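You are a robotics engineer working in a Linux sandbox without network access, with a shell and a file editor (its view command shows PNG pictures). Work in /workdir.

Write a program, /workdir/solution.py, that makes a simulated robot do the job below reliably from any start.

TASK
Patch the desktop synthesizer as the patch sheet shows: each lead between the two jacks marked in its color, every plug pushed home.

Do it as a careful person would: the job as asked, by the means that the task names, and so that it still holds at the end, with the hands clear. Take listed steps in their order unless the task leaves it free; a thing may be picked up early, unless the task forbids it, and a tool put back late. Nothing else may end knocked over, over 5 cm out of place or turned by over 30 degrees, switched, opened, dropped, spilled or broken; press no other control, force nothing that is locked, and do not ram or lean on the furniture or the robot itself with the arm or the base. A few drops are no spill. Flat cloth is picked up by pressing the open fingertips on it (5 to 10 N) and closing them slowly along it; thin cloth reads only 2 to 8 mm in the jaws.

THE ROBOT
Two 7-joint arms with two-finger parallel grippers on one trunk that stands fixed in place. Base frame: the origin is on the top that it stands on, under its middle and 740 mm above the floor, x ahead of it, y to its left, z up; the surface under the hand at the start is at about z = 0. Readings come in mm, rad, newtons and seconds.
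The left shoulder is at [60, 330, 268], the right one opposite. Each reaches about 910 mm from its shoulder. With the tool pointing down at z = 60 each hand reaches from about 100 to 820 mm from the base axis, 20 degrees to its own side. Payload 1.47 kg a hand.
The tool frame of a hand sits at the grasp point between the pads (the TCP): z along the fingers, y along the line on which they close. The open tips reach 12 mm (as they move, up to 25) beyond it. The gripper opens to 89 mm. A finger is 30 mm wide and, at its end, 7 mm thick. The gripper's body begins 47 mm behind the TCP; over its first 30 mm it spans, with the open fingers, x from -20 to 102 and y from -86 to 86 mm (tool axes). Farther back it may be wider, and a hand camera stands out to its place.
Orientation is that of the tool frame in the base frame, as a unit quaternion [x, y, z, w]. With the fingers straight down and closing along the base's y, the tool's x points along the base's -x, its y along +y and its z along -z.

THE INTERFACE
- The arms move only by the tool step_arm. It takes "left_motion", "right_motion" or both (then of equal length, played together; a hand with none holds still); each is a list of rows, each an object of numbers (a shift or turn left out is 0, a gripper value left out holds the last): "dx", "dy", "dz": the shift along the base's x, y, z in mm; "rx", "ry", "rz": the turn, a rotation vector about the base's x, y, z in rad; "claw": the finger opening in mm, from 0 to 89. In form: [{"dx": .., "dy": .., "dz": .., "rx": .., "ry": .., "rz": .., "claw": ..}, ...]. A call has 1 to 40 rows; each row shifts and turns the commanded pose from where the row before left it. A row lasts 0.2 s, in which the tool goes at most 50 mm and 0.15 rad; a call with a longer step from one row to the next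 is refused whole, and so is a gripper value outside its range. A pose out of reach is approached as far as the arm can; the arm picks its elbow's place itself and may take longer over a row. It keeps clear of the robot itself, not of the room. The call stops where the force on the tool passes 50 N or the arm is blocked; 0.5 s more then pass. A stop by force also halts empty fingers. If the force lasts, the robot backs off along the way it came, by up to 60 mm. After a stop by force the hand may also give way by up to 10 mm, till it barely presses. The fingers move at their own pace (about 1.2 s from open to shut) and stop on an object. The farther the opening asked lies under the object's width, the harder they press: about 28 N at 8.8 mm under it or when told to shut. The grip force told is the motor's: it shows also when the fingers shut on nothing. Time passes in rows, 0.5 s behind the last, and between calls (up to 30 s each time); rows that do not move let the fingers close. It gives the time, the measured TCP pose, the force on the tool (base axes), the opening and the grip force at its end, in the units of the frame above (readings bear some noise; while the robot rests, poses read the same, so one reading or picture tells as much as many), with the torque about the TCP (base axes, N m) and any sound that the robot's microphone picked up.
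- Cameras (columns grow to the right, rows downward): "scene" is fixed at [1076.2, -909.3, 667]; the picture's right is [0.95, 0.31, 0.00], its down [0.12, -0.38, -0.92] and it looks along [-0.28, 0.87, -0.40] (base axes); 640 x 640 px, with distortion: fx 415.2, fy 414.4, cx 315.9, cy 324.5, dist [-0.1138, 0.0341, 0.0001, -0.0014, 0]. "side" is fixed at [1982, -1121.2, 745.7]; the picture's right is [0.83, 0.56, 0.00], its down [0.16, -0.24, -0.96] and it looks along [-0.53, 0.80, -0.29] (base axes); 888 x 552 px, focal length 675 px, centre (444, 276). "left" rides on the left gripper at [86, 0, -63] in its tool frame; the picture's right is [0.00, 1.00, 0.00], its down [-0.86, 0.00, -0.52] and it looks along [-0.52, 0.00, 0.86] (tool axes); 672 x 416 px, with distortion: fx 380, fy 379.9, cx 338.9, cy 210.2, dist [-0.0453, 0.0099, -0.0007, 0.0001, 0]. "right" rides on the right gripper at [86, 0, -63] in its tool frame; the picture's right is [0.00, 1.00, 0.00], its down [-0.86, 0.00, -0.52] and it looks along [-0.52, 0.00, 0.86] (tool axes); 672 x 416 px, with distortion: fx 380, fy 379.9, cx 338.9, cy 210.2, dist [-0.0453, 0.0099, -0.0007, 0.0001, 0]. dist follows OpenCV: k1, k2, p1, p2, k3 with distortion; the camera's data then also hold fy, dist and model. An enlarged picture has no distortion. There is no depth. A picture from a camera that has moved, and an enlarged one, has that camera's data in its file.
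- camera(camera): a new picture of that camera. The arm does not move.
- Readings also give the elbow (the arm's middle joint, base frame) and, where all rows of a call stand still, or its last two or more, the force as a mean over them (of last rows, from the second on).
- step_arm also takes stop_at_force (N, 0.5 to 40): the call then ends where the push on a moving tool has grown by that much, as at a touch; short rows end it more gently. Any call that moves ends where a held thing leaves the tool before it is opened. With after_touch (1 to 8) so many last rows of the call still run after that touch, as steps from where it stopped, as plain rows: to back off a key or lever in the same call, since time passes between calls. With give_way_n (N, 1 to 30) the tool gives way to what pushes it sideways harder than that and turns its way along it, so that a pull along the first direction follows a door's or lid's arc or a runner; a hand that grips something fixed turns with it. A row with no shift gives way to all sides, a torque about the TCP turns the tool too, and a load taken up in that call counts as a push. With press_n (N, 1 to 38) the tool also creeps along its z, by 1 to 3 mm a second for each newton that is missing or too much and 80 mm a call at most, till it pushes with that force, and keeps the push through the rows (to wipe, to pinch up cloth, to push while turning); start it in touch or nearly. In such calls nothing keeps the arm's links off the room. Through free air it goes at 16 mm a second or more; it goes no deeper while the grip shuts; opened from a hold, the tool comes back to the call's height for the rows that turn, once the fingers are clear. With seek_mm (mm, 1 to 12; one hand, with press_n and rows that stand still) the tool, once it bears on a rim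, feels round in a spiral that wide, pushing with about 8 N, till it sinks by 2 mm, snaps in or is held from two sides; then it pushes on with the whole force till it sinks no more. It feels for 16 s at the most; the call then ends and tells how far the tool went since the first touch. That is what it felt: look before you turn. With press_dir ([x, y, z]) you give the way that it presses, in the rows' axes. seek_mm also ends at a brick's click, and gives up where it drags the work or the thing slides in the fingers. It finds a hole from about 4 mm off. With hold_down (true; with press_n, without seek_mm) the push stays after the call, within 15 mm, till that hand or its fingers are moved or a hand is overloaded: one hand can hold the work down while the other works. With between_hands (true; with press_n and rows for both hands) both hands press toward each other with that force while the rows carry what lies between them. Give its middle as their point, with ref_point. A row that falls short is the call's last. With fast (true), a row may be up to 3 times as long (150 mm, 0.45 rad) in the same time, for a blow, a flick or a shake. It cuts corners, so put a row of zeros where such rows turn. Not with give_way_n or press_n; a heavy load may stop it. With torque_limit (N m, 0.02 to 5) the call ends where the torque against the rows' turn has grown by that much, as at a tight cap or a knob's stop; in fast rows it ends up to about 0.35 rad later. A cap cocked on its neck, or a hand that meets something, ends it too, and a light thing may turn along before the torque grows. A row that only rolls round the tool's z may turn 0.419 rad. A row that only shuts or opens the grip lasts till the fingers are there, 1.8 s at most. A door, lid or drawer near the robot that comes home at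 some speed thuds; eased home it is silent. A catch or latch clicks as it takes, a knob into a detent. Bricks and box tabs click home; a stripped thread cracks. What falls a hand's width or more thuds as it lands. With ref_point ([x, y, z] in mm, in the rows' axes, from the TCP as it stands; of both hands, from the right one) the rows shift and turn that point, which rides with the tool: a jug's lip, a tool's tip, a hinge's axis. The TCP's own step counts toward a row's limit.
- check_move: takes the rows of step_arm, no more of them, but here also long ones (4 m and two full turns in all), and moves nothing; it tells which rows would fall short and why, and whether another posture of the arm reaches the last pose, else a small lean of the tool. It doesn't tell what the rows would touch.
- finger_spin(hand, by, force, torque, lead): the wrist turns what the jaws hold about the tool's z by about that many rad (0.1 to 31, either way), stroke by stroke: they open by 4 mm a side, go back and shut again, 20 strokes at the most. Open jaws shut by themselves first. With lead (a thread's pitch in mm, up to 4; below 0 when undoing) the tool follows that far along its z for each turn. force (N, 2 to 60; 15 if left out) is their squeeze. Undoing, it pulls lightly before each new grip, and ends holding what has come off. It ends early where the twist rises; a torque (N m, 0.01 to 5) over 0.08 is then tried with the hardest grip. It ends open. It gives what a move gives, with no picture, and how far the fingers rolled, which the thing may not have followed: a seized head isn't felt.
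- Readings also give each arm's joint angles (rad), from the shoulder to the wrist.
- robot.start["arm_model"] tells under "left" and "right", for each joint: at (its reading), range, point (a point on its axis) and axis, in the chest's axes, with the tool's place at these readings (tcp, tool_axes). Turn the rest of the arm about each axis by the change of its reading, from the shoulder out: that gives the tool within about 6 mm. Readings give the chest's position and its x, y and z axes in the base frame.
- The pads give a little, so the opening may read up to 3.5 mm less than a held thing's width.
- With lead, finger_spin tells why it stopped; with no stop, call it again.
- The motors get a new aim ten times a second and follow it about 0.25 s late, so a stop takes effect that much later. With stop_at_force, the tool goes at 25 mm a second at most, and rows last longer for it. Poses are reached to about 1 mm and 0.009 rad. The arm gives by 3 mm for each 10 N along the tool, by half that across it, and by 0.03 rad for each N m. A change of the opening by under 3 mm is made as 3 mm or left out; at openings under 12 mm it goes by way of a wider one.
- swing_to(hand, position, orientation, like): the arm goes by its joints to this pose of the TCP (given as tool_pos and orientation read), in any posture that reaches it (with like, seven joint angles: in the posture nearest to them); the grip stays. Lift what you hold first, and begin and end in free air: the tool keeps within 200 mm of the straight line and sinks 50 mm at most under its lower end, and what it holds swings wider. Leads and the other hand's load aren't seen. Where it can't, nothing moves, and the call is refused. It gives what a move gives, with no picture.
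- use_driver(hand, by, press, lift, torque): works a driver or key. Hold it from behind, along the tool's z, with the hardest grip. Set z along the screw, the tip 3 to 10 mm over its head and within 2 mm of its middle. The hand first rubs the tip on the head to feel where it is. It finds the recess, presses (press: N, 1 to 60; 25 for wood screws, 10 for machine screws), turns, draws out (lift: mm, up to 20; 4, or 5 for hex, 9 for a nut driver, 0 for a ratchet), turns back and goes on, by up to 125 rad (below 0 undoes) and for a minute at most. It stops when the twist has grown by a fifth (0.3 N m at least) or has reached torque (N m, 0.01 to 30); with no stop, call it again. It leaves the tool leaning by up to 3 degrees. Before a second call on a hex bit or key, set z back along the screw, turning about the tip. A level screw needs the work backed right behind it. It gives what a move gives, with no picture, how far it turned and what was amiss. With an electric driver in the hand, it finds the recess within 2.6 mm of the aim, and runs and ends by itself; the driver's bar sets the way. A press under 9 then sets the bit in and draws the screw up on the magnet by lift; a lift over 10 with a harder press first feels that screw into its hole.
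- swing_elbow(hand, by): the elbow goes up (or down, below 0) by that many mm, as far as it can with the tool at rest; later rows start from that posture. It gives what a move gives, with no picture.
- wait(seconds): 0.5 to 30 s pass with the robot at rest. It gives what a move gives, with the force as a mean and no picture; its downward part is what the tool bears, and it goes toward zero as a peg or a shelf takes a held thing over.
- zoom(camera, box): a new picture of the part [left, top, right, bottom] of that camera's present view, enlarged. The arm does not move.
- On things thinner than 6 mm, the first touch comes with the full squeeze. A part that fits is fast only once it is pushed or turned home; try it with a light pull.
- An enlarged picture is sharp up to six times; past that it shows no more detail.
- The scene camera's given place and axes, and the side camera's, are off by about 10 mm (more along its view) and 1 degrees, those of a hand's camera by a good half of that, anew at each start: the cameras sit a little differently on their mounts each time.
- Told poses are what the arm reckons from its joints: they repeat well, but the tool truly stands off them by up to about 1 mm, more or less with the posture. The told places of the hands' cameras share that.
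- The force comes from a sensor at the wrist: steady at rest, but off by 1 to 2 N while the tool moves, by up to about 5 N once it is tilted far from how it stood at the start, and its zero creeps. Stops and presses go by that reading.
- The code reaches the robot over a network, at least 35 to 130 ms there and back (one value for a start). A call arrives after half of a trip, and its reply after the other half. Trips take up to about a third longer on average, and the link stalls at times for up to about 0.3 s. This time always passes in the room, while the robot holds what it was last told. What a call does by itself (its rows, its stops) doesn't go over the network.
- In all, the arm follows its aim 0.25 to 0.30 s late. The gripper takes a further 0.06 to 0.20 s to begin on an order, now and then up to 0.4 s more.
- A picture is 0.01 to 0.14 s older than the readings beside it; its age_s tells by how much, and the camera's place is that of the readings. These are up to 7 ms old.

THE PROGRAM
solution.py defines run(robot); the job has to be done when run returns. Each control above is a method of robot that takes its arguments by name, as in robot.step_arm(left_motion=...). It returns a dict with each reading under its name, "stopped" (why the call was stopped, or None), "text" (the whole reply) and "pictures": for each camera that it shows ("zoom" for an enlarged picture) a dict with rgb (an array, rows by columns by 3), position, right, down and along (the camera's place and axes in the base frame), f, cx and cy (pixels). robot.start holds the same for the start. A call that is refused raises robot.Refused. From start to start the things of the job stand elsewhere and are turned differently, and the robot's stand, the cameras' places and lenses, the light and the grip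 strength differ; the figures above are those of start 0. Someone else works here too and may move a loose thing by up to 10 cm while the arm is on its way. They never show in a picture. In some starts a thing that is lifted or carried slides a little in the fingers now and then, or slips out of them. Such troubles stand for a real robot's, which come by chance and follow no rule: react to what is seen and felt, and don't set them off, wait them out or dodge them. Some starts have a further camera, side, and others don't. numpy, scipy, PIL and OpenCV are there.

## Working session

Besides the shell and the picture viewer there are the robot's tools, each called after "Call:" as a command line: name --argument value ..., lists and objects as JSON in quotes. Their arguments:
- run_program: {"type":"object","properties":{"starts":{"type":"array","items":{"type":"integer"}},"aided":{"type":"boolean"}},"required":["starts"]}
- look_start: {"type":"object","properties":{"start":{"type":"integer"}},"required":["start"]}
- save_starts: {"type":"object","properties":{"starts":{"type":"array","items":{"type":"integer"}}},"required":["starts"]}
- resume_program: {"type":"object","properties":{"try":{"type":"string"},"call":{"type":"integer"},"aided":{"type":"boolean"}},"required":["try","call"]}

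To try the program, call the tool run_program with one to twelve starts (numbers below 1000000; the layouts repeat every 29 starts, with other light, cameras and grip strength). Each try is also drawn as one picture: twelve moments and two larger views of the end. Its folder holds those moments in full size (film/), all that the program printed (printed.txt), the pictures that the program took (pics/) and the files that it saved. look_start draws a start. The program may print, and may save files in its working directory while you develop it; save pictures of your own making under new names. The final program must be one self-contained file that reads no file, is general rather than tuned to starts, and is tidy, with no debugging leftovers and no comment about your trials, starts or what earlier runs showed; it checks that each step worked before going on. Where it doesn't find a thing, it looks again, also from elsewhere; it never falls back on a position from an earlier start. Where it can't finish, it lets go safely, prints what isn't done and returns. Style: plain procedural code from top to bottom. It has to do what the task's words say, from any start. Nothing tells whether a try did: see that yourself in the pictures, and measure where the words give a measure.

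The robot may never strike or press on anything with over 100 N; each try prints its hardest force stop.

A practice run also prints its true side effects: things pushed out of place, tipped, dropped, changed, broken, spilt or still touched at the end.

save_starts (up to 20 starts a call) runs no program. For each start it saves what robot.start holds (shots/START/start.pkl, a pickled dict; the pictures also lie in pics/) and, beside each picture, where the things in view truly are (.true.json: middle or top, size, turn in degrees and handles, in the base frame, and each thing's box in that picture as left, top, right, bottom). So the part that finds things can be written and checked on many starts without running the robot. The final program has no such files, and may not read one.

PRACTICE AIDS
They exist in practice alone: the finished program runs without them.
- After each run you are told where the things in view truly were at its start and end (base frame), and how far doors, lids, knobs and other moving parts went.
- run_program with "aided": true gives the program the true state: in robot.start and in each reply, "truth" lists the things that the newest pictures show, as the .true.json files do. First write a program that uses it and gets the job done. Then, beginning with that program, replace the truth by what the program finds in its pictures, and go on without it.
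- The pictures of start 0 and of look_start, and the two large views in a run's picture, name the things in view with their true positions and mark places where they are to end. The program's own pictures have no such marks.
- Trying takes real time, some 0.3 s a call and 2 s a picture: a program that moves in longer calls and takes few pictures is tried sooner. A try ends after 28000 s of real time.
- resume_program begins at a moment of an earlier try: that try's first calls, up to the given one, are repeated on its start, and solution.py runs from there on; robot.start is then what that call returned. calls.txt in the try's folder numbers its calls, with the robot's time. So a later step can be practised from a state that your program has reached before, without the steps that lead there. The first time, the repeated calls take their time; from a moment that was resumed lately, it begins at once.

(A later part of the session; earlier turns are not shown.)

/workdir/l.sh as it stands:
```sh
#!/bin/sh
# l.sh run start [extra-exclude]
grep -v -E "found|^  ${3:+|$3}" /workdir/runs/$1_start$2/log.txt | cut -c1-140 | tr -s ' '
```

```bash
cd /workdir; cat src/b_arm.py src/d_cam.py; cat dev/notes.py dev/n2.py dev/few.py; cat tmp/q4.py; cat tmp/common.py
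```

```text
# ---------------------------------------------------------------- arm model

def make_arm(start, hand):
    """The arm's joint axes and its covering spheres, for all joints at zero."""
    model = start["arm_model"][hand]
    chest_axes, chest = np.array(start["chest axes"], float), np.array(start["chest position"], float)
    arm = SimpleNamespace(hand=hand, limits=np.array(model["range"]),
                          points=np.array(model["point"]) @ chest_axes + chest,
                          axes=unit(np.array(model["axis"]) @ chest_axes))
    turns, shifts = link_frames(arm, -np.array(model["at"]))
    turns, shifts = turns[0], shifts[0]
    arm.points = np.einsum("kij,kj->ki", turns[:7], arm.points) + shifts[:7]
    arm.axes = np.einsum("kij,kj->ki", turns[:7], arm.axes)
    arm.tcp = turns[7] @ (np.array(model["tcp"]) @ chest_axes + chest) + shifts[7]
    arm.tool = Rotation.from_matrix(turns[7] @ (np.array(model["tool_axes"]) @ chest_axes).T).as_matrix()
    mirror = np.array([1, 1 if hand == "right" else -1, 1])
    spheres = []
    for link, a, b, radius in ARM_CAPSULES:
        count = int(np.ceil(np.linalg.norm(np.subtract(b, a)) / 40)) + 1
        margin = LINK_MARGIN if link > 2 else GRIPPER_MARGIN
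        spheres += [(link, *(arm.points[0] + mirror * p), radius, margin) for p in np.linspace(a, b, count)]
    for group, margin in ((GRIPPER_SPHERES, GRIPPER_MARGIN), (FINGER_SPHERES, 0)):
        spheres += [(7, *(arm.tcp + arm.tool @ s[:3]), s[3], margin) for s in group]
    spheres = np.array(spheres)
    arm.link, arm.centres = spheres[:, 0].astype(int), spheres[:, 1:4]
    arm.radius, arm.padded = spheres[:, 4], spheres[:, 4] + spheres[:, 5]
    arm.moving = (arm.link > 1) | (np.linalg.norm((arm.centres - arm.points[0])[:, :2], axis=1) > 30)
    return arm


def link_frames(arm, q):
    """Turns and shifts of the base and the seven links, for each row of joint angles."""
    q = np.atleast_2d(q)
    cross = np.cross(np.eye(3), arm.axes[:, None])
    joint = (np.eye(3) + np.sin(q)[..., None, None] * cross + (1 - np.cos(q))[..., None, None] * (cross @ cross))
    turns, shifts = np.empty((len(q), 8, 3, 3)), np.zeros((len(q), 8, 3))
    turns[:, 0] = np.eye(3)
    for k in range(7):
        turns[:, k + 1] = turns[:, k] @ joint[:, k]
        shifts[:, k + 1] = shifts[:, k] + (turns[:, k] - turns[:, k + 1]) @ arm.points[k]
    return turns, shifts


def tool_pose(arm, q):
    turns, shifts = link_frames(arm, q)
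    return turns[0, 7] @ arm.tcp + shifts[0, 7], turns[0, 7] @ arm.tool


def solve_joints(arm, q, pose, rounds):
    """Least joint motion from each row of q to the pose; also tells which rows got there."""
    q = np.array(np.atleast_2d(q), float)
    for left in range(rounds, -1, -1):
        turns, shifts = link_frames(arm, q)
        tcp = turns[:, 7] @ arm.tcp + shifts[:, 7]
        spin = Rotation.from_matrix(pose[1] @ (turns[:, 7] @ arm.tool).transpose(0, 2, 1)).as_rotvec()
        error = np.c_[(pose[0] - tcp) / 300, spin]
        if left == 0 or np.abs(error).max() < 1e-3:
            return q, np.abs(error).max(1) < 4e-3
        axes = np.einsum("nkij,kj->nki", turns[:, :7], arm.axes)
        points = np.einsum("nkij,kj->nki", turns[:, :7], arm.points) + shifts[:, :7]
        jacobian = np.concatenate([np.cross(axes, tcp[:, None] - points) / 300, axes], 2)
        gram = jacobian.transpose(0, 2, 1) @ jacobian + 1e-4 * np.eye(6)
        step = (jacobian @ np.linalg.solve(gram, error[..., None]))[..., 0]
        step *= np.minimum(1, 0.35 / (np.abs(step).max(1, keepdims=True) + 1e-9))
        q = np.clip(q + step, arm.limits[:, 0], arm.limits[:, 1])


def sphere_centres(arm, q):
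    turns, shifts = link_frames(arm, q)
    return np.einsum("nkij,kj->nki", turns[:, arm.link], arm.centres) + shifts[:, arm.link]


def pair_distances(a, b):
    squares = (a ** 2).sum(-1)[..., :, None] + (b ** 2).sum(-1)[..., None, :] - 2 * a @ np.swapaxes(b, -1, -2)
    return np.sqrt(np.maximum(squares, 0))


def box_distance(points, low, high):
    outside = np.maximum(np.array(low) - points, points - np.array(high))
    return np.linalg.norm(np.maximum(outside, 0), axis=-1) + np.minimum(outside.max(-1), 0)


def sheet_distance(points):
    p = to_frame(S.sheet, points)
    face = p[..., 2] * np.cos(SHEET_LEAN) - p[..., 1] * np.sin(SHEET_LEAN)
    return np.maximum(face, box_distance(p, (-SHEET_HALF_WIDTH, -4, -50),
                                         (SHEET_HALF_WIDTH, SHEET_DEPTH, SHEET_HEIGHT))) - 6


def room_at(points):
    """Distance from points to the nearest thing that stands on the table."""
    posts = np.array(MAST_SPHERES, float)
    room = (pair_distances(points, posts[:, :3]) - posts[:, 3]).min(-1)
    if S.synth is not None:
        p = to_frame(S.synth, points)
        room = np.minimum(room, box_distance(p, (*-SYNTH_HALF, -99), (*SYNTH_HALF, 0)))
        room = np.minimum(room, box_distance(p, (-216, 26, -99), (216, 54, 17)))  # the knobs
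        for jack in S.seated:
            room = np.minimum(room, box_distance(p, JACKS[jack], JACKS[jack] + 32 * UP) - 6.5)
    return room if S.sheet is None else np.minimum(room, sheet_distance(points))


def clearance(arm, q, other=None, floor=0.0):
    """Room left round the arm in each posture, with the other arm as it stands or in the posture given."""
    centres = sphere_centres(arm, q)[:, arm.moving]
    link, radius = arm.link[arm.moving], arm.radius[arm.moving]
    lowest = np.select([link == 7, link > 2], [floor, max(floor, CLUTTER_HEIGHT)], 0)
    room = np.minimum(centres[..., 2] - lowest, room_at(centres))
    other_arm = S.arms[other_hand(arm.hand)]
    others = sphere_centres(other_arm, joints(other_arm.hand) if other is None else other)[0]
    room = np.minimum(room, (pair_distances(centres, others) - other_arm.radius - 10).min(-1))
    far = link >= 5
    column = pair_distances(centres[:, far], arm.centres[~arm.moving]) - arm.radius[~arm.moving]
    room[:, far] = np.minimum(room[:, far], column.min(-1) - 8)
    for outer, inner in ((far, link <= 2), (link == 7, (link == 3) | (link == 4))):
        own = pair_distances(centres[:, outer], centres[:, inner]) - radius[inner]
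        room[:, outer] = np.minimum(room[:, outer], own.min(-1) - 8)
    return (room - arm.padded[arm.moving]).min(1)


def limit_margin(arm, q):
    return np.minimum(q - arm.limits[:, 0], arm.limits[:, 1] - q).min(-1)


def first_guesses(arm, positions, count):
    """Postures to start solving from: count different ones for each run of positions."""
    seeds = np.random.default_rng(0).uniform([-1.3, -0.6, -1.3, 0.9, -0.8, 0.5, 0], [1.3, 1.0, 1.3, 2.7, 0.8, 2.0, 0], (count, 7))
    seeds[:, 6] = np.linspace(-2.6, 2.6, count)
    seeds = np.tile(seeds, (len(positions) // count, 1))
    seeds[:, 0] += yaw_of(positions - arm.points[0]) * np.sign(arm.axes[0, 2])
    return seeds


def postures(arm, pose, other=None, floor=0.0, count=48):
    """Clear, elbow-up postures that reach the pose, the roomiest first."""
    q, reached = solve_joints(arm, first_guesses(arm, np.tile(pose[0], (count, 1)), count), pose, 30)
    q = q[reached & (limit_margin(arm, q) > 0.12) & (q[:, 5] > 0.2)]
    if len(q):
        q = q[clearance(arm, q, other, floor) > 0]
    return q[np.argsort(awkwardness(arm, q))] if len(q) else q


def awkwardness(arm, q):
    """Grows as the elbow hangs, the shoulder turns to the front, or a joint nears a limit or a singular pose."""
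    turns, shifts = link_frames(arm, q)
    elbow = turns[:, 3] @ arm.points[3] + shifts[:, 3]
    return (np.maximum(0, 0.7 - limit_margin(arm, q)) * 2 + (560 - elbow[:, 2]) / 300
            + np.maximum(0, 0.6 - np.abs(q[:, 5])) * 2 + 0.1 * q[:, 4] ** 2 + 0.03 * q[:, 2] ** 2
            + np.maximum(0, 0.3 - q[:, 0]) * 0.5)


# ---------------------------------------------------------------- cameras

CAMERA_IN_TOOL = np.array([86.0, 0.0, -63.0])
CAMERA_TILT = np.radians(31.1)
MOUNT_SPREAD = np.array([5, 5, 8, 0.009, 0.009, 0.009])  # how far a camera may sit from its told place
POSE_SPREAD = np.array([0.5, 0.5, 0.5, 0.0015, 0.0015, 0.0015])  # and the hand from its own


def make_view(hand, picture):
    """A picture without distortion, with the camera's told place."""
    rgb, f, centre = picture["rgb"], picture["f"], np.array([picture["cx"], picture["cy"]])
    if "dist" in picture:
        told = np.array([[f, 0, centre[0]], [0, picture["fy"], centre[1]], [0, 0, 1]])
        square = np.array([[f, 0, centre[0]], [0, f, centre[1]], [0, 0, 1]])
        rgb = cv2.undistort(rgb, told, np.array(picture["dist"], float), None, square)
    axes = Rotation.from_matrix(np.c_[picture["right"], picture["down"], picture["along"]]).as_matrix()
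    return SimpleNamespace(hand=hand, rgb=rgb, f=f, centre=centre, told=(np.array(picture["position"], float), axes),
                           tool=pose_now(hand))


def camera_pose(view, mount=None):
    """The camera's place, corrected by how it truly sits on its mount."""
    mount = S.mount[view.hand] if mount is None else mount
    position, axes = view.told
    return position + axes @ mount[:3], axes @ turn(mount[3:])


def project(view, points, mount=None):
    position, axes = camera_pose(view, mount)
    d = (np.asarray(points, float) - position) @ axes
    return view.centre + view.f * d[..., :2] / np.maximum(d[..., 2:], 1e-3)


def ray(view, pixel):
    position, axes = camera_pose(view)
    return position, unit(axes @ np.r_[(np.asarray(pixel) - view.centre) / view.f, 1])


def in_picture(view, points, border=0):
    pixels = project(view, points)
    return ((pixels >= border) & (pixels <= np.array(view.rgb.shape[1::-1]) - 1 - border)).all(-1)


def sample(view, points, image=None):
    """The picture's values at a grid of points in space."""
    pixels = np.clip(project(view, points), -9999, 9999).astype(np.float32)
    return cv2.remap(view.rgb if image is None else image, pixels[..., 0], pixels[..., 1], cv2.INTER_LINEAR,
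                     borderMode=cv2.BORDER_REPLICATE)


def grid(origin, across, along, half_across, half_along, pitch):
    """Points on a plane: columns run along 'across', rows along 'along'."""
    a = np.arange(-round(half_across / pitch), round(half_across / pitch) + 1) * pitch
    b = np.arange(-round(half_along / pitch), round(half_along / pitch) + 1) * pitch
    return origin + a[None, :, None] * across + b[:, None, None] * along


def look(hand):
    command("wait", seconds=0.5)
    view = make_view(hand, S.robot.camera(camera=hand)["pictures"][hand])
    S.lens[hand] = (view.f, view.centre, view.rgb.shape)
    return view


def look_closer(hand, points, border=12):
    """An enlarged picture of the part of the view that holds the points."""
    command("wait", seconds=0.5)
    f, centre, shape = S.lens[hand]
    position, axes = pose_now(hand)
    c, s = np.cos(CAMERA_TILT), np.sin(CAMERA_TILT)
    view = SimpleNamespace(hand=hand, f=f, centre=centre,
                           told=(position + axes @ CAMERA_IN_TOOL, axes @ [[0, -c, -s], [1, 0, 0], [0, -s, c]]))
    pixels, size = project(view, points), np.array(shape[1::-1])
    low = np.clip(pixels.min(0) - border, 0, size - 60)
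    high = np.clip(pixels.max(0) + border, low + 60, size)
    box = [int(x) for x in (*low, *high)]
    return make_view(hand, S.robot.zoom(camera=hand, box=box)["pictures"]["zoom"])


def viewpoint(target, yaw, slant, distance):
    """Tool pose whose camera stands toward yaw from the target and looks at it, slant away from straight down."""
    axes = tool_axes(yaw, CAMERA_TILT - slant)
    camera = target + distance * (np.sin(slant) * heading(yaw) + np.cos(slant) * UP)
    return camera - axes @ CAMERA_IN_TOOL, axes


# ---- dev only
import pickle, builtins, os, re, time
np.set_printoptions(precision=1,suppress=True,linewidth=170)
_log=open('log.txt','w'); os.makedirs('views',exist_ok=True); _T0=time.time()
START=int(re.search(r'start(\d+)',os.getcwd()).group(1)) if 'start' in os.getcwd() else None
def print(*a):
    builtins.print('%6.1f'%S.reading['time_s'],*['%.2f'%x if isinstance(x,(float,np.floating)) else x for x in a],file=_log,flush=True)
def note(*a): print(' ',*a)
class _Rob:
    def __init__(s,r): s.r=r; s.truth=None
    def __getattr__(s,k):
        f=getattr(s.r,k)
        if k in('camera','zoom','step_arm','swing_to','wait'):
            def g(**a):
                x=f(**a); s.truth=x.get('truth') or s.truth
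                if 'heard' in x['text'] and 'snap' not in x['text']: note('SOUND',[l for l in x['text'].splitlines() if 'heard' in l])
                if x.get('stopped') and 'changed by as much' not in x['stopped']: note('STOP',x['stopped'])
                return x
            return g
        return f
_make_view=make_view
def make_view(hand,picture):
    v=_make_view(hand,picture); v.truth=S.robot.truth; v.time=S.reading['time_s']; return v
_K=[0]
def note_view(kind,*views,**k):
    vs=[SimpleNamespace(**{**vars(v),'rgb':cv2.imencode('.jpg',v.rgb[...,::-1],[1,97,cv2.IMWRITE_JPEG_SAMPLING_FACTOR,cv2.IMWRITE_JPEG_SAMPLING_FACTOR_444])[1]}) for v in views]
    pickle.dump(dict(k,views=vs,synth=S.synth,sheet=S.sheet,mount=S.mount,seated=dict(S.seated),lens=S.lens,lying=S.lying,patch=S.patch,table=getattr(S,'table',None),reading={k:v for k,v in S.reading.items() if k not in('pictures',)}),open('views/%04d_%s.pkl'%(S.reading['time_s'],kind),'wb'))
    if not os.path.exists('views/tables.pkl'): pickle.dump({h:{c:t.astype(np.float16) for c,t in T.items()} for h,T in S.colour_table.items()},open('views/tables.pkl','wb'))
def describe(p):
    if p.jack is None: return 'move %s %.2f %s'%(p.hand,p.cost,[to_frame(S.synth,l.point)[:2].round() for l in p.laid])
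    rel=lambda y:round(np.degrees(wrap(y-S.synth.yaw)))
    return '%s j%d %.1f t%d yaw %d H %d %s'%(p.hand[0],p.jack,p.cost,np.degrees(p.tilt),rel(p.yaw),max(x[0][2] for x in p.carry),'' if not p.laid else 'rest %s %d'%(to_frame(S.synth,p.laid[0].point).round().astype(int),rel(yaw_of(p.laid[0].axis))))
def note_held(tag,hand,ahead=None):
    t=''
    if 'truth' in S.robot.start and TRUTH_HELD:
        S.robot.camera(camera=hand); p,R=pose_now(hand)
        T=[t for t in S.robot.truth or [] if t['name'].endswith('mini plug') and np.linalg.norm(t['centre']-p)<55]
        if T: x=min(T,key=lambda t:np.linalg.norm(t['centre']-p-R@[-4,0,30])); t='T tilt %d %s z%d'%(x['tilt'],R.T@(x['centre']-p),x['centre'][2])
    a=heading(station_now(hand)[1]); note(tag,t,'F',force_now(hand)@np.c_[a,np.cross(a,UP),UP],'w%.1f'%S.reading[hand+'_grip_width'])
TRUTH_HELD=True
def note_seen(colour,p,old):
    T=true_plugs([S.robot.truth],colour); t=''
    if T:
        q=min(T,key=lambda q:np.linalg.norm(p.point-q.point)); e=p.point-q.point
        t='err %s %d deg'%(np.array([e@q.axis,e@np.cross(UP,q.axis),e[2]]),np.degrees(np.arccos(min(1,p.axis@q.axis))))
    note('seen',p.score,to_frame(S.synth,p.point),'yaw %d dip %d'%(np.degrees(wrap(yaw_of(p.axis)-S.synth.yaw)),np.degrees(dip_of(p))),'off %d'%np.linalg.norm(p.point-old.point),t)
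def note_scene(name):
    c=S.robot.start['pictures']['scene']; P=to_base(S.synth,[[u,v,z] for u in(-330,330) for v in(-270,80) for z in(-50,150)])
    d=(P-c['position'])@np.c_[c['right'],c['down'],c['along']]; px=np.array([c['cx'],c['cy']])+c['f']*d[:,:2]/d[:,2:]
    lo,hi=np.clip(px.min(0),0,600),np.clip(px.max(0),40,640)
    cv2.imwrite('s%04d_%s.jpg'%(S.reading['time_s'],name),S.robot.zoom(camera='scene',box=[int(x) for x in(*lo,*hi)])['pictures']['zoom']['rgb'][...,::-1])
    note('==',name,len(S.seated),'real %d cpu %d'%(time.time()-_T0,time.process_time()))
_run=run
def run(robot):
    try: _run(_Rob(robot))
    except Exception as e:
        if type(e).__name__=='Enough': return print('enough')
        import traceback; print(traceback.format_exc())
NLEADS=2; TMAX=480
_lead_order=lead_order
class Enough(Exception): pass
_patch_lead=patch_lead
def patch_lead(colour):
    if lead_order().index(colour)>=NLEADS or S.reading['time_s']>TMAX: raise Enough()
    _patch_lead(colour)
_approach=approach
def approach(colour):
    if S.reading['time_s']>TMAX: raise Enough()
    return _approach(colour)
from common import *
import inspect
src=inspect.getsource(m.sight_of_pin).replace('    if score < 0.8','    return score,tilt,ball,camera,[round(f[0],2) for f in fits]\n    if score < 0.8'); exec(src,m.__dict__)
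ims=[]
for f in sorted(sum((glob.glob(g) for g in sys.argv[1:]),[])):
    d=restore(f); t=time.time(); sc,tilt,ball,cam,all_=m.sight_of_pin(d['views']); v=d['views'][-1]
    print(f[-30:],'%.2f tilt %d'%(sc,np.degrees(tilt)),ball,'%.1fs'%(time.time()-t))
    sp=m.pin_outline(cam,tilt)[0]; px=m.project(v,(ball+sp)@v.tool[1].T+v.tool[0]); c=px.mean(0).astype(int); k=v.f/125
    im=(255*(v.rgb/255)**.55).astype(np.uint8); Z=200/(12*k)*1
    A=np.array([[Z,0,80-Z*c[0]],[0,Z,170-Z*c[1]]]); im=cv2.warpAffine(im,A,(160,340))
    for p in px@A[:,:2].T+A[:,2]: cv2.circle(im,tuple(p.round().astype(int).tolist()),1,(0,255,0),-1)
    ims.append(im)
montage(ims,10,160)
import sys; sys.path.insert(0,'/workdir')
import pickle,time,glob,os,json,numpy as np,cv2
import solution as m
from sv import load,montage
from types import SimpleNamespace as NS
np.set_printoptions(precision=1,suppress=True,linewidth=170)
S=m.S
def restore(f):
    d=load(f)
    S.synth,S.sheet,S.mount,S.seated,S.lens,S.lying,S.patch,S.reading=[d[k] for k in('synth','sheet','mount','seated','lens','lying','patch','reading')]
    S.table=d['table']
    S.colour_table={h:{c:t.astype(np.float32) for c,t in T.items()} for h,T in pickle.load(open(os.path.dirname(f)+'/tables.pkl','rb')).items()}
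    return d
```

```bash
cd /workdir; ls runs | tail -8; ./l.sh 021 0 'XXXX' | head -5; cut -c1-150 runs/021_start0/log.txt | grep -v found | tr -s ' '
```

```text
019_start2
019_start5
020_start0
020_start1
020_start2
020_start4
021_start0
021_start2
 106.8 calibrated 14 [406.2 113.1 50. ] [-5.4 1. 12. 4.3 -6.3 -7.5] [-4.1 -4.5 3.6 1.1 0.1 -9.8] own 0.51
 181.5 plan red l j1 1.1 t58 yaw 160 H 345 rest [ -53 -141 -41] -30
 199.3 seen 0.93 [-288. 56.5 -35. ] yaw 90 dip -2 off 2 err [-1.4 -0.3 1.5] 2 deg
 199.3 then l j1 1.1 t58 yaw 160 H 345 rest [ -53 -141 -41] -30
 209.2 picked T tilt 90 [-1.1 -0.6 30.4] z14 F [-1.5 1.3 0.4] w11.2
 106.8 calibrated 14 [406.2 113.1 50. ] [-5.4 1. 12. 4.3 -6.3 -7.5] [-4.1 -4.5 3.6 1.1 0.1 -9.8] own 0.51
 181.5 plan red l j1 1.1 t58 yaw 160 H 345 rest [ -53 -141 -41] -30
 199.3 seen 0.93 [-288. 56.5 -35. ] yaw 90 dip -2 off 2 err [-1.4 -0.3 1.5] 2 deg
 199.3 then l j1 1.1 t58 yaw 160 H 345 rest [ -53 -141 -41] -30
 209.2 picked T tilt 90 [-1.1 -0.6 30.4] z14 F [-1.5 1.3 0.4] w11.2
 222.4 rim 224 contrast 5.81 y -0.40 L 34.33
 222.4 hole offset [-1.4 0.2 0. ] 1
 226.4 touch 53 [14.6 -0.4 41.1] T tilt 35 [-0.9 -0.5 30.6] z67 F [0.1 1.3 1.3] w11.2
 232.5 arc [-15.5 -0. 25.5] T tilt 34 [-2.8 -0.3 30.1] z65 F [-1.5 1.2 3.5] w11.2
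 234.0 arc [-13.3 0.5 26.5] T tilt 30 [-3.6 -0.3 30.4] z66 F [-3.6 1.6 3.2] w11.2
 235.5 arc [-9. 0.1 28. ] T tilt 21 [-5.3 0.3 31.6] z67 F [-4.3 2.4 4.4] w11.2
 237.1 arc [-4.3 0.3 28.9] T tilt 13 [-6.8 -0.1 32.1] z68 F [-3. 0.5 3.8] w11.2
 238.6 arc [ 0.1 0.5 28.5] T tilt 5 [-8.7 -0.1 33.5] z67 F [-2.7 0.4 1.6] w11.2
 238.6 depth 5.22
 244.5 press 10.3 [-0.3 -1.1 8.5] True
 250.6 == red 1 real 326 cpu 28
 250.6 plan red l j2 0.4 t58 yaw -20 H 135 
 264.2 seen 0.97 [ -56.8 -229.3 -41.2] yaw -68 dip 17 off 87 err [ 0.1 0.8 -0.2] 1 deg
 264.2 then l j2 0.6 t58 yaw -20 H 135 
 273.9 picked T tilt 73 [-0.6 0.6 27.8] z7 F [-1. -0.1 0.2] w11.2
 281.5 rim 244 contrast 3.09 y -0.10 L 32.41
 281.5 hole offset [-0.8 1.5 0. ] 1
 285.3 touch 62 [16.7 -0.1 36.6] T tilt 39 [-1.3 0.5 27.9] z66 F [ 0.3 0.7 -0.1] w11.2
 291.3 arc [-18.3 0.3 21.4] T tilt 39 [-3.1 0.3 27. ] z64 F [ 1.3 -2.3 8. ] w11.2
 292.8 arc [-14.4 -0. 19.3] T tilt 34 [-6.9 0.2 25.1] z65 F [-1.4 -0.1 2.6] w11.2
 294.3 arc [-13.2 -0. 19.7] T tilt 32 [-7.4 -0.1 24.6] z66 F [-4.6 0.2 4. ] w11.2
 295.9 arc [-10.5 0.2 21.1] T tilt 24 [-8.6 0.2 25.4] z67 F [-6. 0.5 3.9] w11.2
 297.4 arc [-5.5 0.2 21.8] T tilt 13 [-9.1 -0.3 26.4] z67 F [-4.4 0.3 4.1] w11.2
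 298.9 arc [-1.4 0.3 21.3] T tilt 4 [-10.2 -0.6 26.3] z67 F [-4.7 0. 2.6] w11.2
 300.0 arc [-0.2 0. 21.5] T tilt 2 [-10. 0.3 26.5] z67 F [-4.8 0.9 2. ] w11.2
 300.0 depth 11.51
 304.2 press 5.4 [-2.9 1.8 13.9] False
 305.8 stuck T tilt 2 [-10.7 0.6 27.4] z61 F [-0.9 2.5 3.2] w11.2
 310.4 regrip T tilt 1 [ 0.4 -0.2 25.6] z62 F [ 0.8 3.5 -0.2] w11.2
 315.4 press 3.9 [-0.3 1. 15.5] True
 321.9 == red 2 real 454 cpu 30
 321.9 plan orange r j5 1.5 t58 yaw -20 H 345 rest [-190 -161 -41] -120
 344.6 seen 0.91 [-353.9 54.4 -35.6] yaw 90 dip -3 off 0 err [-2.5 1.1 0.9] 3 deg
 344.6 then r j5 1.3 t58 yaw -20 H 345 rest [-190 -161 -41] -120
 354.9 picked T tilt 90 [ 0.4 1. 30.1] z14 F [-2.1 0.1 0.9] w11.2
 370.1 rim 214 contrast 2.38 y -0.20 L 35.48
 370.1 hole offset [ 0.4 -1.2 0. ] 1
 373.4 touch 53 [15.5 -0.2 41.8] T tilt 35 [ 1.2 -1.3 30.8] z67 F [0.8 0.8 0.2] w11.2
 379.7 arc [-16.6 0.6 25.7] T tilt 34 [-0.6 -1.3 29.6] z65 F [-3.9 -0.7 5.3] w11.2
 381.2 arc [-14. 0.6 27. ] T tilt 28 [-2.1 -1.8 30.4] z66 F [-5. -1.9 6. ] w11.2
 382.7 arc [-8.4 0.8 28.7] T tilt 18 [-3.9 -1.2 31.8] z67 F [-2.9 -1.4 4.1] w11.2
 384.2 arc [-4.7 0.7 28.8] T tilt 12 [-5.5 -1.7 32.6] z67 F [-3.5 -1.4 4.3] w11.2
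 385.7 arc [-0.9 0.5 28.8] T tilt 5 [-7. -1.3 33.2] z67 F [-2.8 -1.9 2.3] w11.2
 386.7 arc [-0.5 0.6 28.8] T tilt 4 [-7.3 -1.4 33.3] z67 F [-2.7 -1.5 2.5] w11.2
 387.6 arc [ 0.9 0.5 28.6] T tilt 2 [-7.9 -1.7 33.3] z67 F [-2.8 -1.3 3.8] w11.2
 387.6 depth 6.19
 394.2 press 9.7 [-1.1 0.6 15.4] True
 400.6 == orange 3 real 598 cpu 33
 400.6 plan orange r j4 0.4 t58 yaw -100 H 135 
 412.2 seen 0.80 [-185. -127.4 -28.6] yaw -46 dip 51 off 35 err [-0.3 -2. 1.9] 7 deg
 412.2 then r j4 0.4 t44 yaw -100 H 135 
 424.1 picked T tilt 45 [-2.9 -1.2 32. ] z15 F [1.1 0.6 0. ] w11.6
 431.2 rim 225 contrast 3.09 y -0.90 L 33.24
 431.2 hole offset [ 1.1 -0.4 0. ] 1
 434.7 touch 49 [13.4 -0.9 42.6] T tilt 31 [-3.8 -0.3 31.6] z68 F [ 1.7 -0.2 0.6] w11.6
 440.8 arc [-15.4 -0.2 26. ] T tilt 33 [-4.1 -0.7 31.2] z65 F [-1.7 -0.3 4.4] w11.2
 442.3 arc [-11.1 -0. 28.2] T tilt 24 [-6.1 -0.3 32.1] z67 F [-2.1 0.4 4.9] w11.2
 443.8 arc [-6.3 0.2 29.2] T tilt 16 [-7.5 -1.1 33.7] z67 F [-1.8 -0.3 4.4] w11.2
 445.3 arc [-1.4 0.8 29. ] T tilt 7 [-9.2 -1.2 34.2] z67 F [-0.5 -0.7 1.3] w11.2
 446.5 arc [ 0.2 0.6 28.5] T tilt 4 [-10.9 -1.1 34.3] z67 F [-0.8 1. 2.8] w11.2
 446.5 depth 5.17
 452.3 press 10.0 [ 0. -0.7 10.4] True
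 458.6 == orange 4 real 720 cpu 33
 458.6 enough
```

```bash
cd /workdir; cut -c1-150 runs/021_start2/log.txt | grep -v found | tr -s ' '; cat src/e_synth.py | sed -n 1,114p
```

```text
 109.7 calibrated 14 [408.9 -69.2 50. ] [ 1.5 -4.7 -4. -4.8 -0.4 -5.6] [ -0.1 -2.5 -9.8 -5.7 -12.2 5.8] own 0.47
 190.2 plan red r j1 1.6 t58 yaw 140 H 345 rest [ -53 -141 -41] -30
 208.8 seen 0.94 [-300.8 83.7 -35. ] yaw 84 dip -6 off 1 err [-1.5 1.7 1.5] 6 deg
 208.8 then r j1 1.7 t58 yaw 160 H 345 rest [ -53 -141 -41] -30
 219.0 picked T tilt 90 [-0.3 0.6 30.3] z14 F [ 0. -0.8 0.9] w11.2
 232.7 rim 227 contrast 5.76 y 0.00 L 34.07
 232.7 hole offset [0.4 0.1 0. ] 1
 235.9 touch 49 [12.9 0. 42.3] T tilt 32 [-1.8 0.6 30.4] z68 F [-0.4 0.6 0.8] w11.2
 242.2 arc [-15. 0.2 26.8] T tilt 30 [-1.9 0.2 30.1] z66 F [-3.9 1.7 4.7] w11.2
 243.7 arc [-11.9 0.2 28. ] T tilt 25 [-3.8 0. 31. ] z67 F [-5.8 0.6 4.7] w11.2
 245.2 arc [-6.4 -0.2 29.4] T tilt 14 [-5. 0.5 31.9] z68 F [-4.2 0.9 3. ] w11.2
 246.8 arc [-2.4 -0.1 29.5] T tilt 7 [-6.3 0.9 33.6] z67 F [-4.6 1.3 3.9] w11.2
 248.1 arc [ 0.3 -0.2 29.2] T tilt 3 [-8. 0.8 33.9] z67 F [-3.8 1.7 3.8] w11.2
 248.1 depth 3.90
 254.1 press 10.8 [ 0.4 1.2 13.5] True
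 260.5 == red 1 real 337 cpu 30
 260.5 plan red r j2 0.5 t58 yaw -20 H 135 
 273.6 seen 0.92 [ -82.6 -110.8 -40.1] yaw 95 dip 21 off 42 err [-0.7 1.2 1.1] 6 deg
 273.6 plan red r j2 1.5 t58 yaw -20 H 135 
 288.4 picked T tilt 81 [ 0.9 1.9 29.3] z7 F [0. 0. 1.3] w11.5
 298.1 rim 275 contrast 1.63 y 1.10 L 29.41
 298.1 hole offset [-0.1 -1.8 0. ] 1
 302.1 touch 54 [11.1 1.1 37.9] T tilt 51 [-0.3 -0.5 29. ] z64 F [-0.8 -0. 1. ] w11.2
 308.2 arc [-11.8 -1.7 23.4] T tilt 53 [ 0.2 -0.5 28.9] z63 F [-0.7 0.3 0.2] w11.2
 309.7 arc [-7.7 -1.9 22.3] T tilt 55 [ 0.7 -0.5 27.6] z63 F [-0.1 0.2 -0.1] w11.2
 311.2 arc [-3.6 -1.3 21.3] T tilt 58 [ 0.8 -1. 27.6] z62 F [-1. -0.9 3. ] w11.2
 312.8 arc [-0.1 -1.3 20.7] T tilt 58 [ 0.2 -0.8 27.1] z62 F [-1.9 0. 3.1] w11.2
 312.8 depth 8.25
 319.7 press 8.3 [-2.9 -2.6 26.1] False
 321.4 stuck T tilt 75 [ 0.5 -0.9 23.5] z57 F [0.6 0.5 2.7] w11.2
 325.4 regrip T tilt 57 [19.8 -0.7 18.4] z62 F [-0.2 -0.1 0. ] w11.5
 338.0 press 6.7 [-0.5 -1.5 43.4] False
 344.4 regrip T tilt 51 [16.7 -1.2 15.4] z64 F [-0.8 0.3 -0.2] w11.5
 356.3 press 5.2 [ 2. 0.2 39.9] False
 357.9 The red lead: the plug did not go home
 357.9 == fail_red 1 real 530 cpu 32
 384.5 plan red r j2 0.5 t36 yaw -20 H 135 
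 398.4 seen 0.93 [-109.9 -108.4 -29.2] yaw -118 dip 51 off 3 err [-0.1 -0.6 0. ] 4 deg
 398.4 then r j2 0.5 t43 yaw -20 H 135 
 407.6 picked T tilt 42 [-3.1 0. 31. ] z16 F [-0.1 0. 0.5] w11.2
 415.7 rim 235 contrast 6.83 y -0.50 L 32.05
 415.7 hole offset [-0.7 -0.5 0. ] 1
 418.8 touch 41 [ 9. -0.5 44.6] T tilt 27 [-2.6 -0.4 31.6] z68 F [-0.6 0.2 0.2] w11.2
 425.0 arc [-10.7 1.1 29.1] T tilt 26 [-2.2 -0.2 31.6] z67 F [-7. -1.3 4.9] w11.2
 426.5 arc [-6.1 1.1 30.8] T tilt 18 [-4.7 -0.6 32.2] z69 F [-5.3 -0.4 4.5] w11.2
 428.0 arc [-1.2 0.8 31.9] T tilt 10 [-6. -0.1 33.9] z69 F [-4.6 -0.2 4.4] w11.2
 429.2 arc [-0.1 0.3 32.2] T tilt 8 [-6.3 0.2 33.3] z70 F [-4.4 -0.6 4.5] w11.2
 429.2 depth -0.24
 433.5 rim 240 contrast 5.81 y 0.00 L 31.37
 433.5 hole offset [-0.3 -0.4 0. ] 1
 436.3 touch 5 [-8.2 0. 54.2] T tilt 9 [-6. -0.6 34. ] z70 F [-0.7 0.5 -0.1] w11.2
 441.0 depth 0.08
 445.1 rim 168 contrast 4.72 y -0.10 L 34.49
 445.1 hole offset [-0.1 0. 0. ] 1
 448.9 touch 11 [-4.9 -0.1 52.8] T tilt 9 [-6.3 0. 33.9] z70 F [-0.5 0. -0.1] w11.2
 452.9 depth 0.12
 454.1 The red lead: the pin did not find the jack
 454.1 == fail_red 1 real 716 cpu 36
 482.3 enough

# ---------------------------------------------------------------- finding the synthesizer

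def panel_pattern(pitch):
    """The panel as seen from above, rows from its front to its back."""
    points = grid(np.zeros(3), heading(0), heading(np.pi / 2), SYNTH_HALF[0] + 6, SYNTH_HALF[1] + 6, pitch)
    u, v = points[..., 0], points[..., 1]
    pattern = MODULE_RGB[np.clip((u + 216) // 54, 0, 7).astype(int)]
    pattern[(np.abs(u) > 216) | (np.abs(v) > 72)] = (40, 28, 22)
    pattern[(np.abs(u) > SYNTH_HALF[0]) | (np.abs(v) > SYNTH_HALF[1] + 1)] = (185, 140, 90)
    return pattern.astype(np.float32)


def synth_guesses(views, centre, reach, yaws):
    """Places where the pictures look like the panel, the best first."""
    pitch, found = 4.0, []
    pattern = panel_pattern(pitch)
    blurred = [cv2.GaussianBlur(view.rgb, (0, 0), 1.0) for view in views]
    for yaw in yaws:
        points = grid(np.r_[centre[:2], PANEL_HEIGHT], heading(yaw), heading(yaw + np.pi / 2),
                      reach + SYNTH_HALF[0], reach + SYNTH_HALF[1], pitch)
        score = sum(np.maximum(0, cv2.matchTemplate(sample(view, points, image).astype(np.float32), pattern,
                                                    cv2.TM_CCOEFF_NORMED)) ** 2
                    for view, image in zip(views, blurred))
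        row, column = np.unravel_index(score.argmax(), score.shape)
        found.append((score.max(), frame(points[row + len(pattern) // 2, column + pattern.shape[1] // 2], yaw)))
    guesses = []
    for _, guess in sorted(found, key=lambda item: -item[0]):
        if all(abs(wrap(guess.yaw - g.yaw)) > 0.2 for g in guesses):
            guesses.append(guess)
    return guesses[:4]


def jack_pattern(jack, pitch, blur):
    """A jack from above: hole, nut and a printed ring that stands out from its module."""
    radius = np.linalg.norm(grid(np.zeros(3), heading(0), heading(np.pi / 2), 7.5, 7.5, pitch), axis=-1)
    light = MODULE_RGB[JACK_SLOTS[jack][0]].mean() > 128
    pattern = np.select([radius < 2, radius < 4.3, radius < 6.2], [0, 0.5, 0 if light else 1], 0.8 if light else 0.1)
    return cv2.GaussianBlur(pattern.astype(np.float32), (0, 0), blur / pitch)


def peak_of(score):
    """Row and column of the highest value, to a fraction of a cell; None at the border."""
    row, column = np.unravel_index(score.argmax(), score.shape)
    if not (0 < row < score.shape[0] - 1 and 0 < column < score.shape[1] - 1):
        return None
    lines = score[row - 1:row + 2, column], score[row, column - 1:column + 2]
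    return np.array([row, column]) + [0.5 * (a - c) / (a - 2 * b + c - 1e-9) for a, b, c in lines]


def spot_jacks(view, synth, reach):
    """The pixel of each free jack that shows within reach of where it is expected."""
    grey = cv2.cvtColor(view.rgb, cv2.COLOR_RGB2GRAY).astype(np.float32)
    places, spots, pitch = to_base(synth, JACKS), {}, 0.4
    for jack in set(np.flatnonzero(in_picture(view, places, 8))) - set(S.seated):
        pixel_size = np.linalg.norm(places[jack] - view.told[0]) / view.f
        points = grid(places[jack], synth.axes[:, 0], synth.axes[:, 1], reach + 7.5, reach + 7.5, pitch)
        score = cv2.matchTemplate(sample(view, points, grey), jack_pattern(jack, pitch, 0.3 + 0.6 * pixel_size),
                                  cv2.TM_CCOEFF_NORMED)
        peak = peak_of(score)
        if peak is not None and score.max() > (0.68 if pixel_size > 0.25 else 0.58):
            offset = (peak[::-1] - (len(score) - 1) / 2) * pitch
            spots[jack] = project(view, places[jack] + synth.axes[:, :2] @ offset)
    return spots


def spot_errors(view, spots, synth, mount=None):
    """How far each spotted jack lies from its expected pixel, in mm at the jack."""
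    places = to_base(synth, JACKS[list(spots)])
    size = np.linalg.norm(places - view.told[0], axis=1, keepdims=True) / view.f
    return (project(view, places, mount) - list(spots.values())) * size


def nudged(synth, change):
    return frame(synth.origin + [change[0], change[1], 0], synth.yaw + change[2] / 200)


def fit_synth(view, guess, reaches=(20, 6)):
    """The synthesizer's place that fits the jacks in the picture, and the jacks that agree with it."""
    synth, spots = guess, {}
    for reach in reaches:
        spots = spot_jacks(view, synth, reach)
        if len(spots) < 3:
            return guess, {}
        fit = least_squares(lambda x: spot_errors(view, spots, nudged(synth, x)).ravel(), np.zeros(3), loss="soft_l1")
        synth = nudged(synth, fit.x)
    errors = np.linalg.norm(spot_errors(view, spots, synth), axis=1)
    return synth, {jack: spots[jack] for jack, error in zip(spots, errors) if error < 2.5}


def find_synth(views, centre=(330, 0), reach=300, yaws=np.radians(np.arange(0, 360, 4))):
    """The synthesizer's place and the jacks seen on it, from the picture that shows it best."""
    fits = [fit_synth(view, guess) for guess in synth_guesses(views, centre, reach, yaws) for view in views]
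    return max(fits, key=lambda fit: len(fit[1]))


def calibrate(views):
    """Fit the cameras' mounts and the synthesizer's place to the jacks; each picture's own place is a little unsure."""
    seen = [(view, spots) for view in views for spots in [fit_synth(view, S.synth)[1]] if spots]
    if min(sum(view.hand == hand for view, _ in seen) for hand in HANDS) < 3:
        return False

    def mounts(x):
        return dict(zip(HANDS, x[3:15].reshape(2, 6) * MOUNT_SPREAD))

    def misfit(x):
        synth, mount, own = nudged(S.synth, x), mounts(x), x[15:].reshape(-1, 6) * POSE_SPREAD
        errors = [spot_errors(*pair, synth, mount[pair[0].hand] + shift).ravel() for pair, shift in zip(seen, own)]
        return np.r_[np.arcsinh(np.concatenate(errors) / 0.2), x[3:]]

    fit = least_squares(misfit, np.zeros(15 + 6 * len(seen)))
    S.synth, S.mount = nudged(S.synth, fit.x), mounts(fit.x)
    note("calibrated", len(seen), S.synth.origin, *[np.r_[x[:3], 1000 * x[3:]] for x in S.mount.values()], "own", fit.x[15:].std())
    return np.median(np.abs(fit.fun)) < 1.5
```

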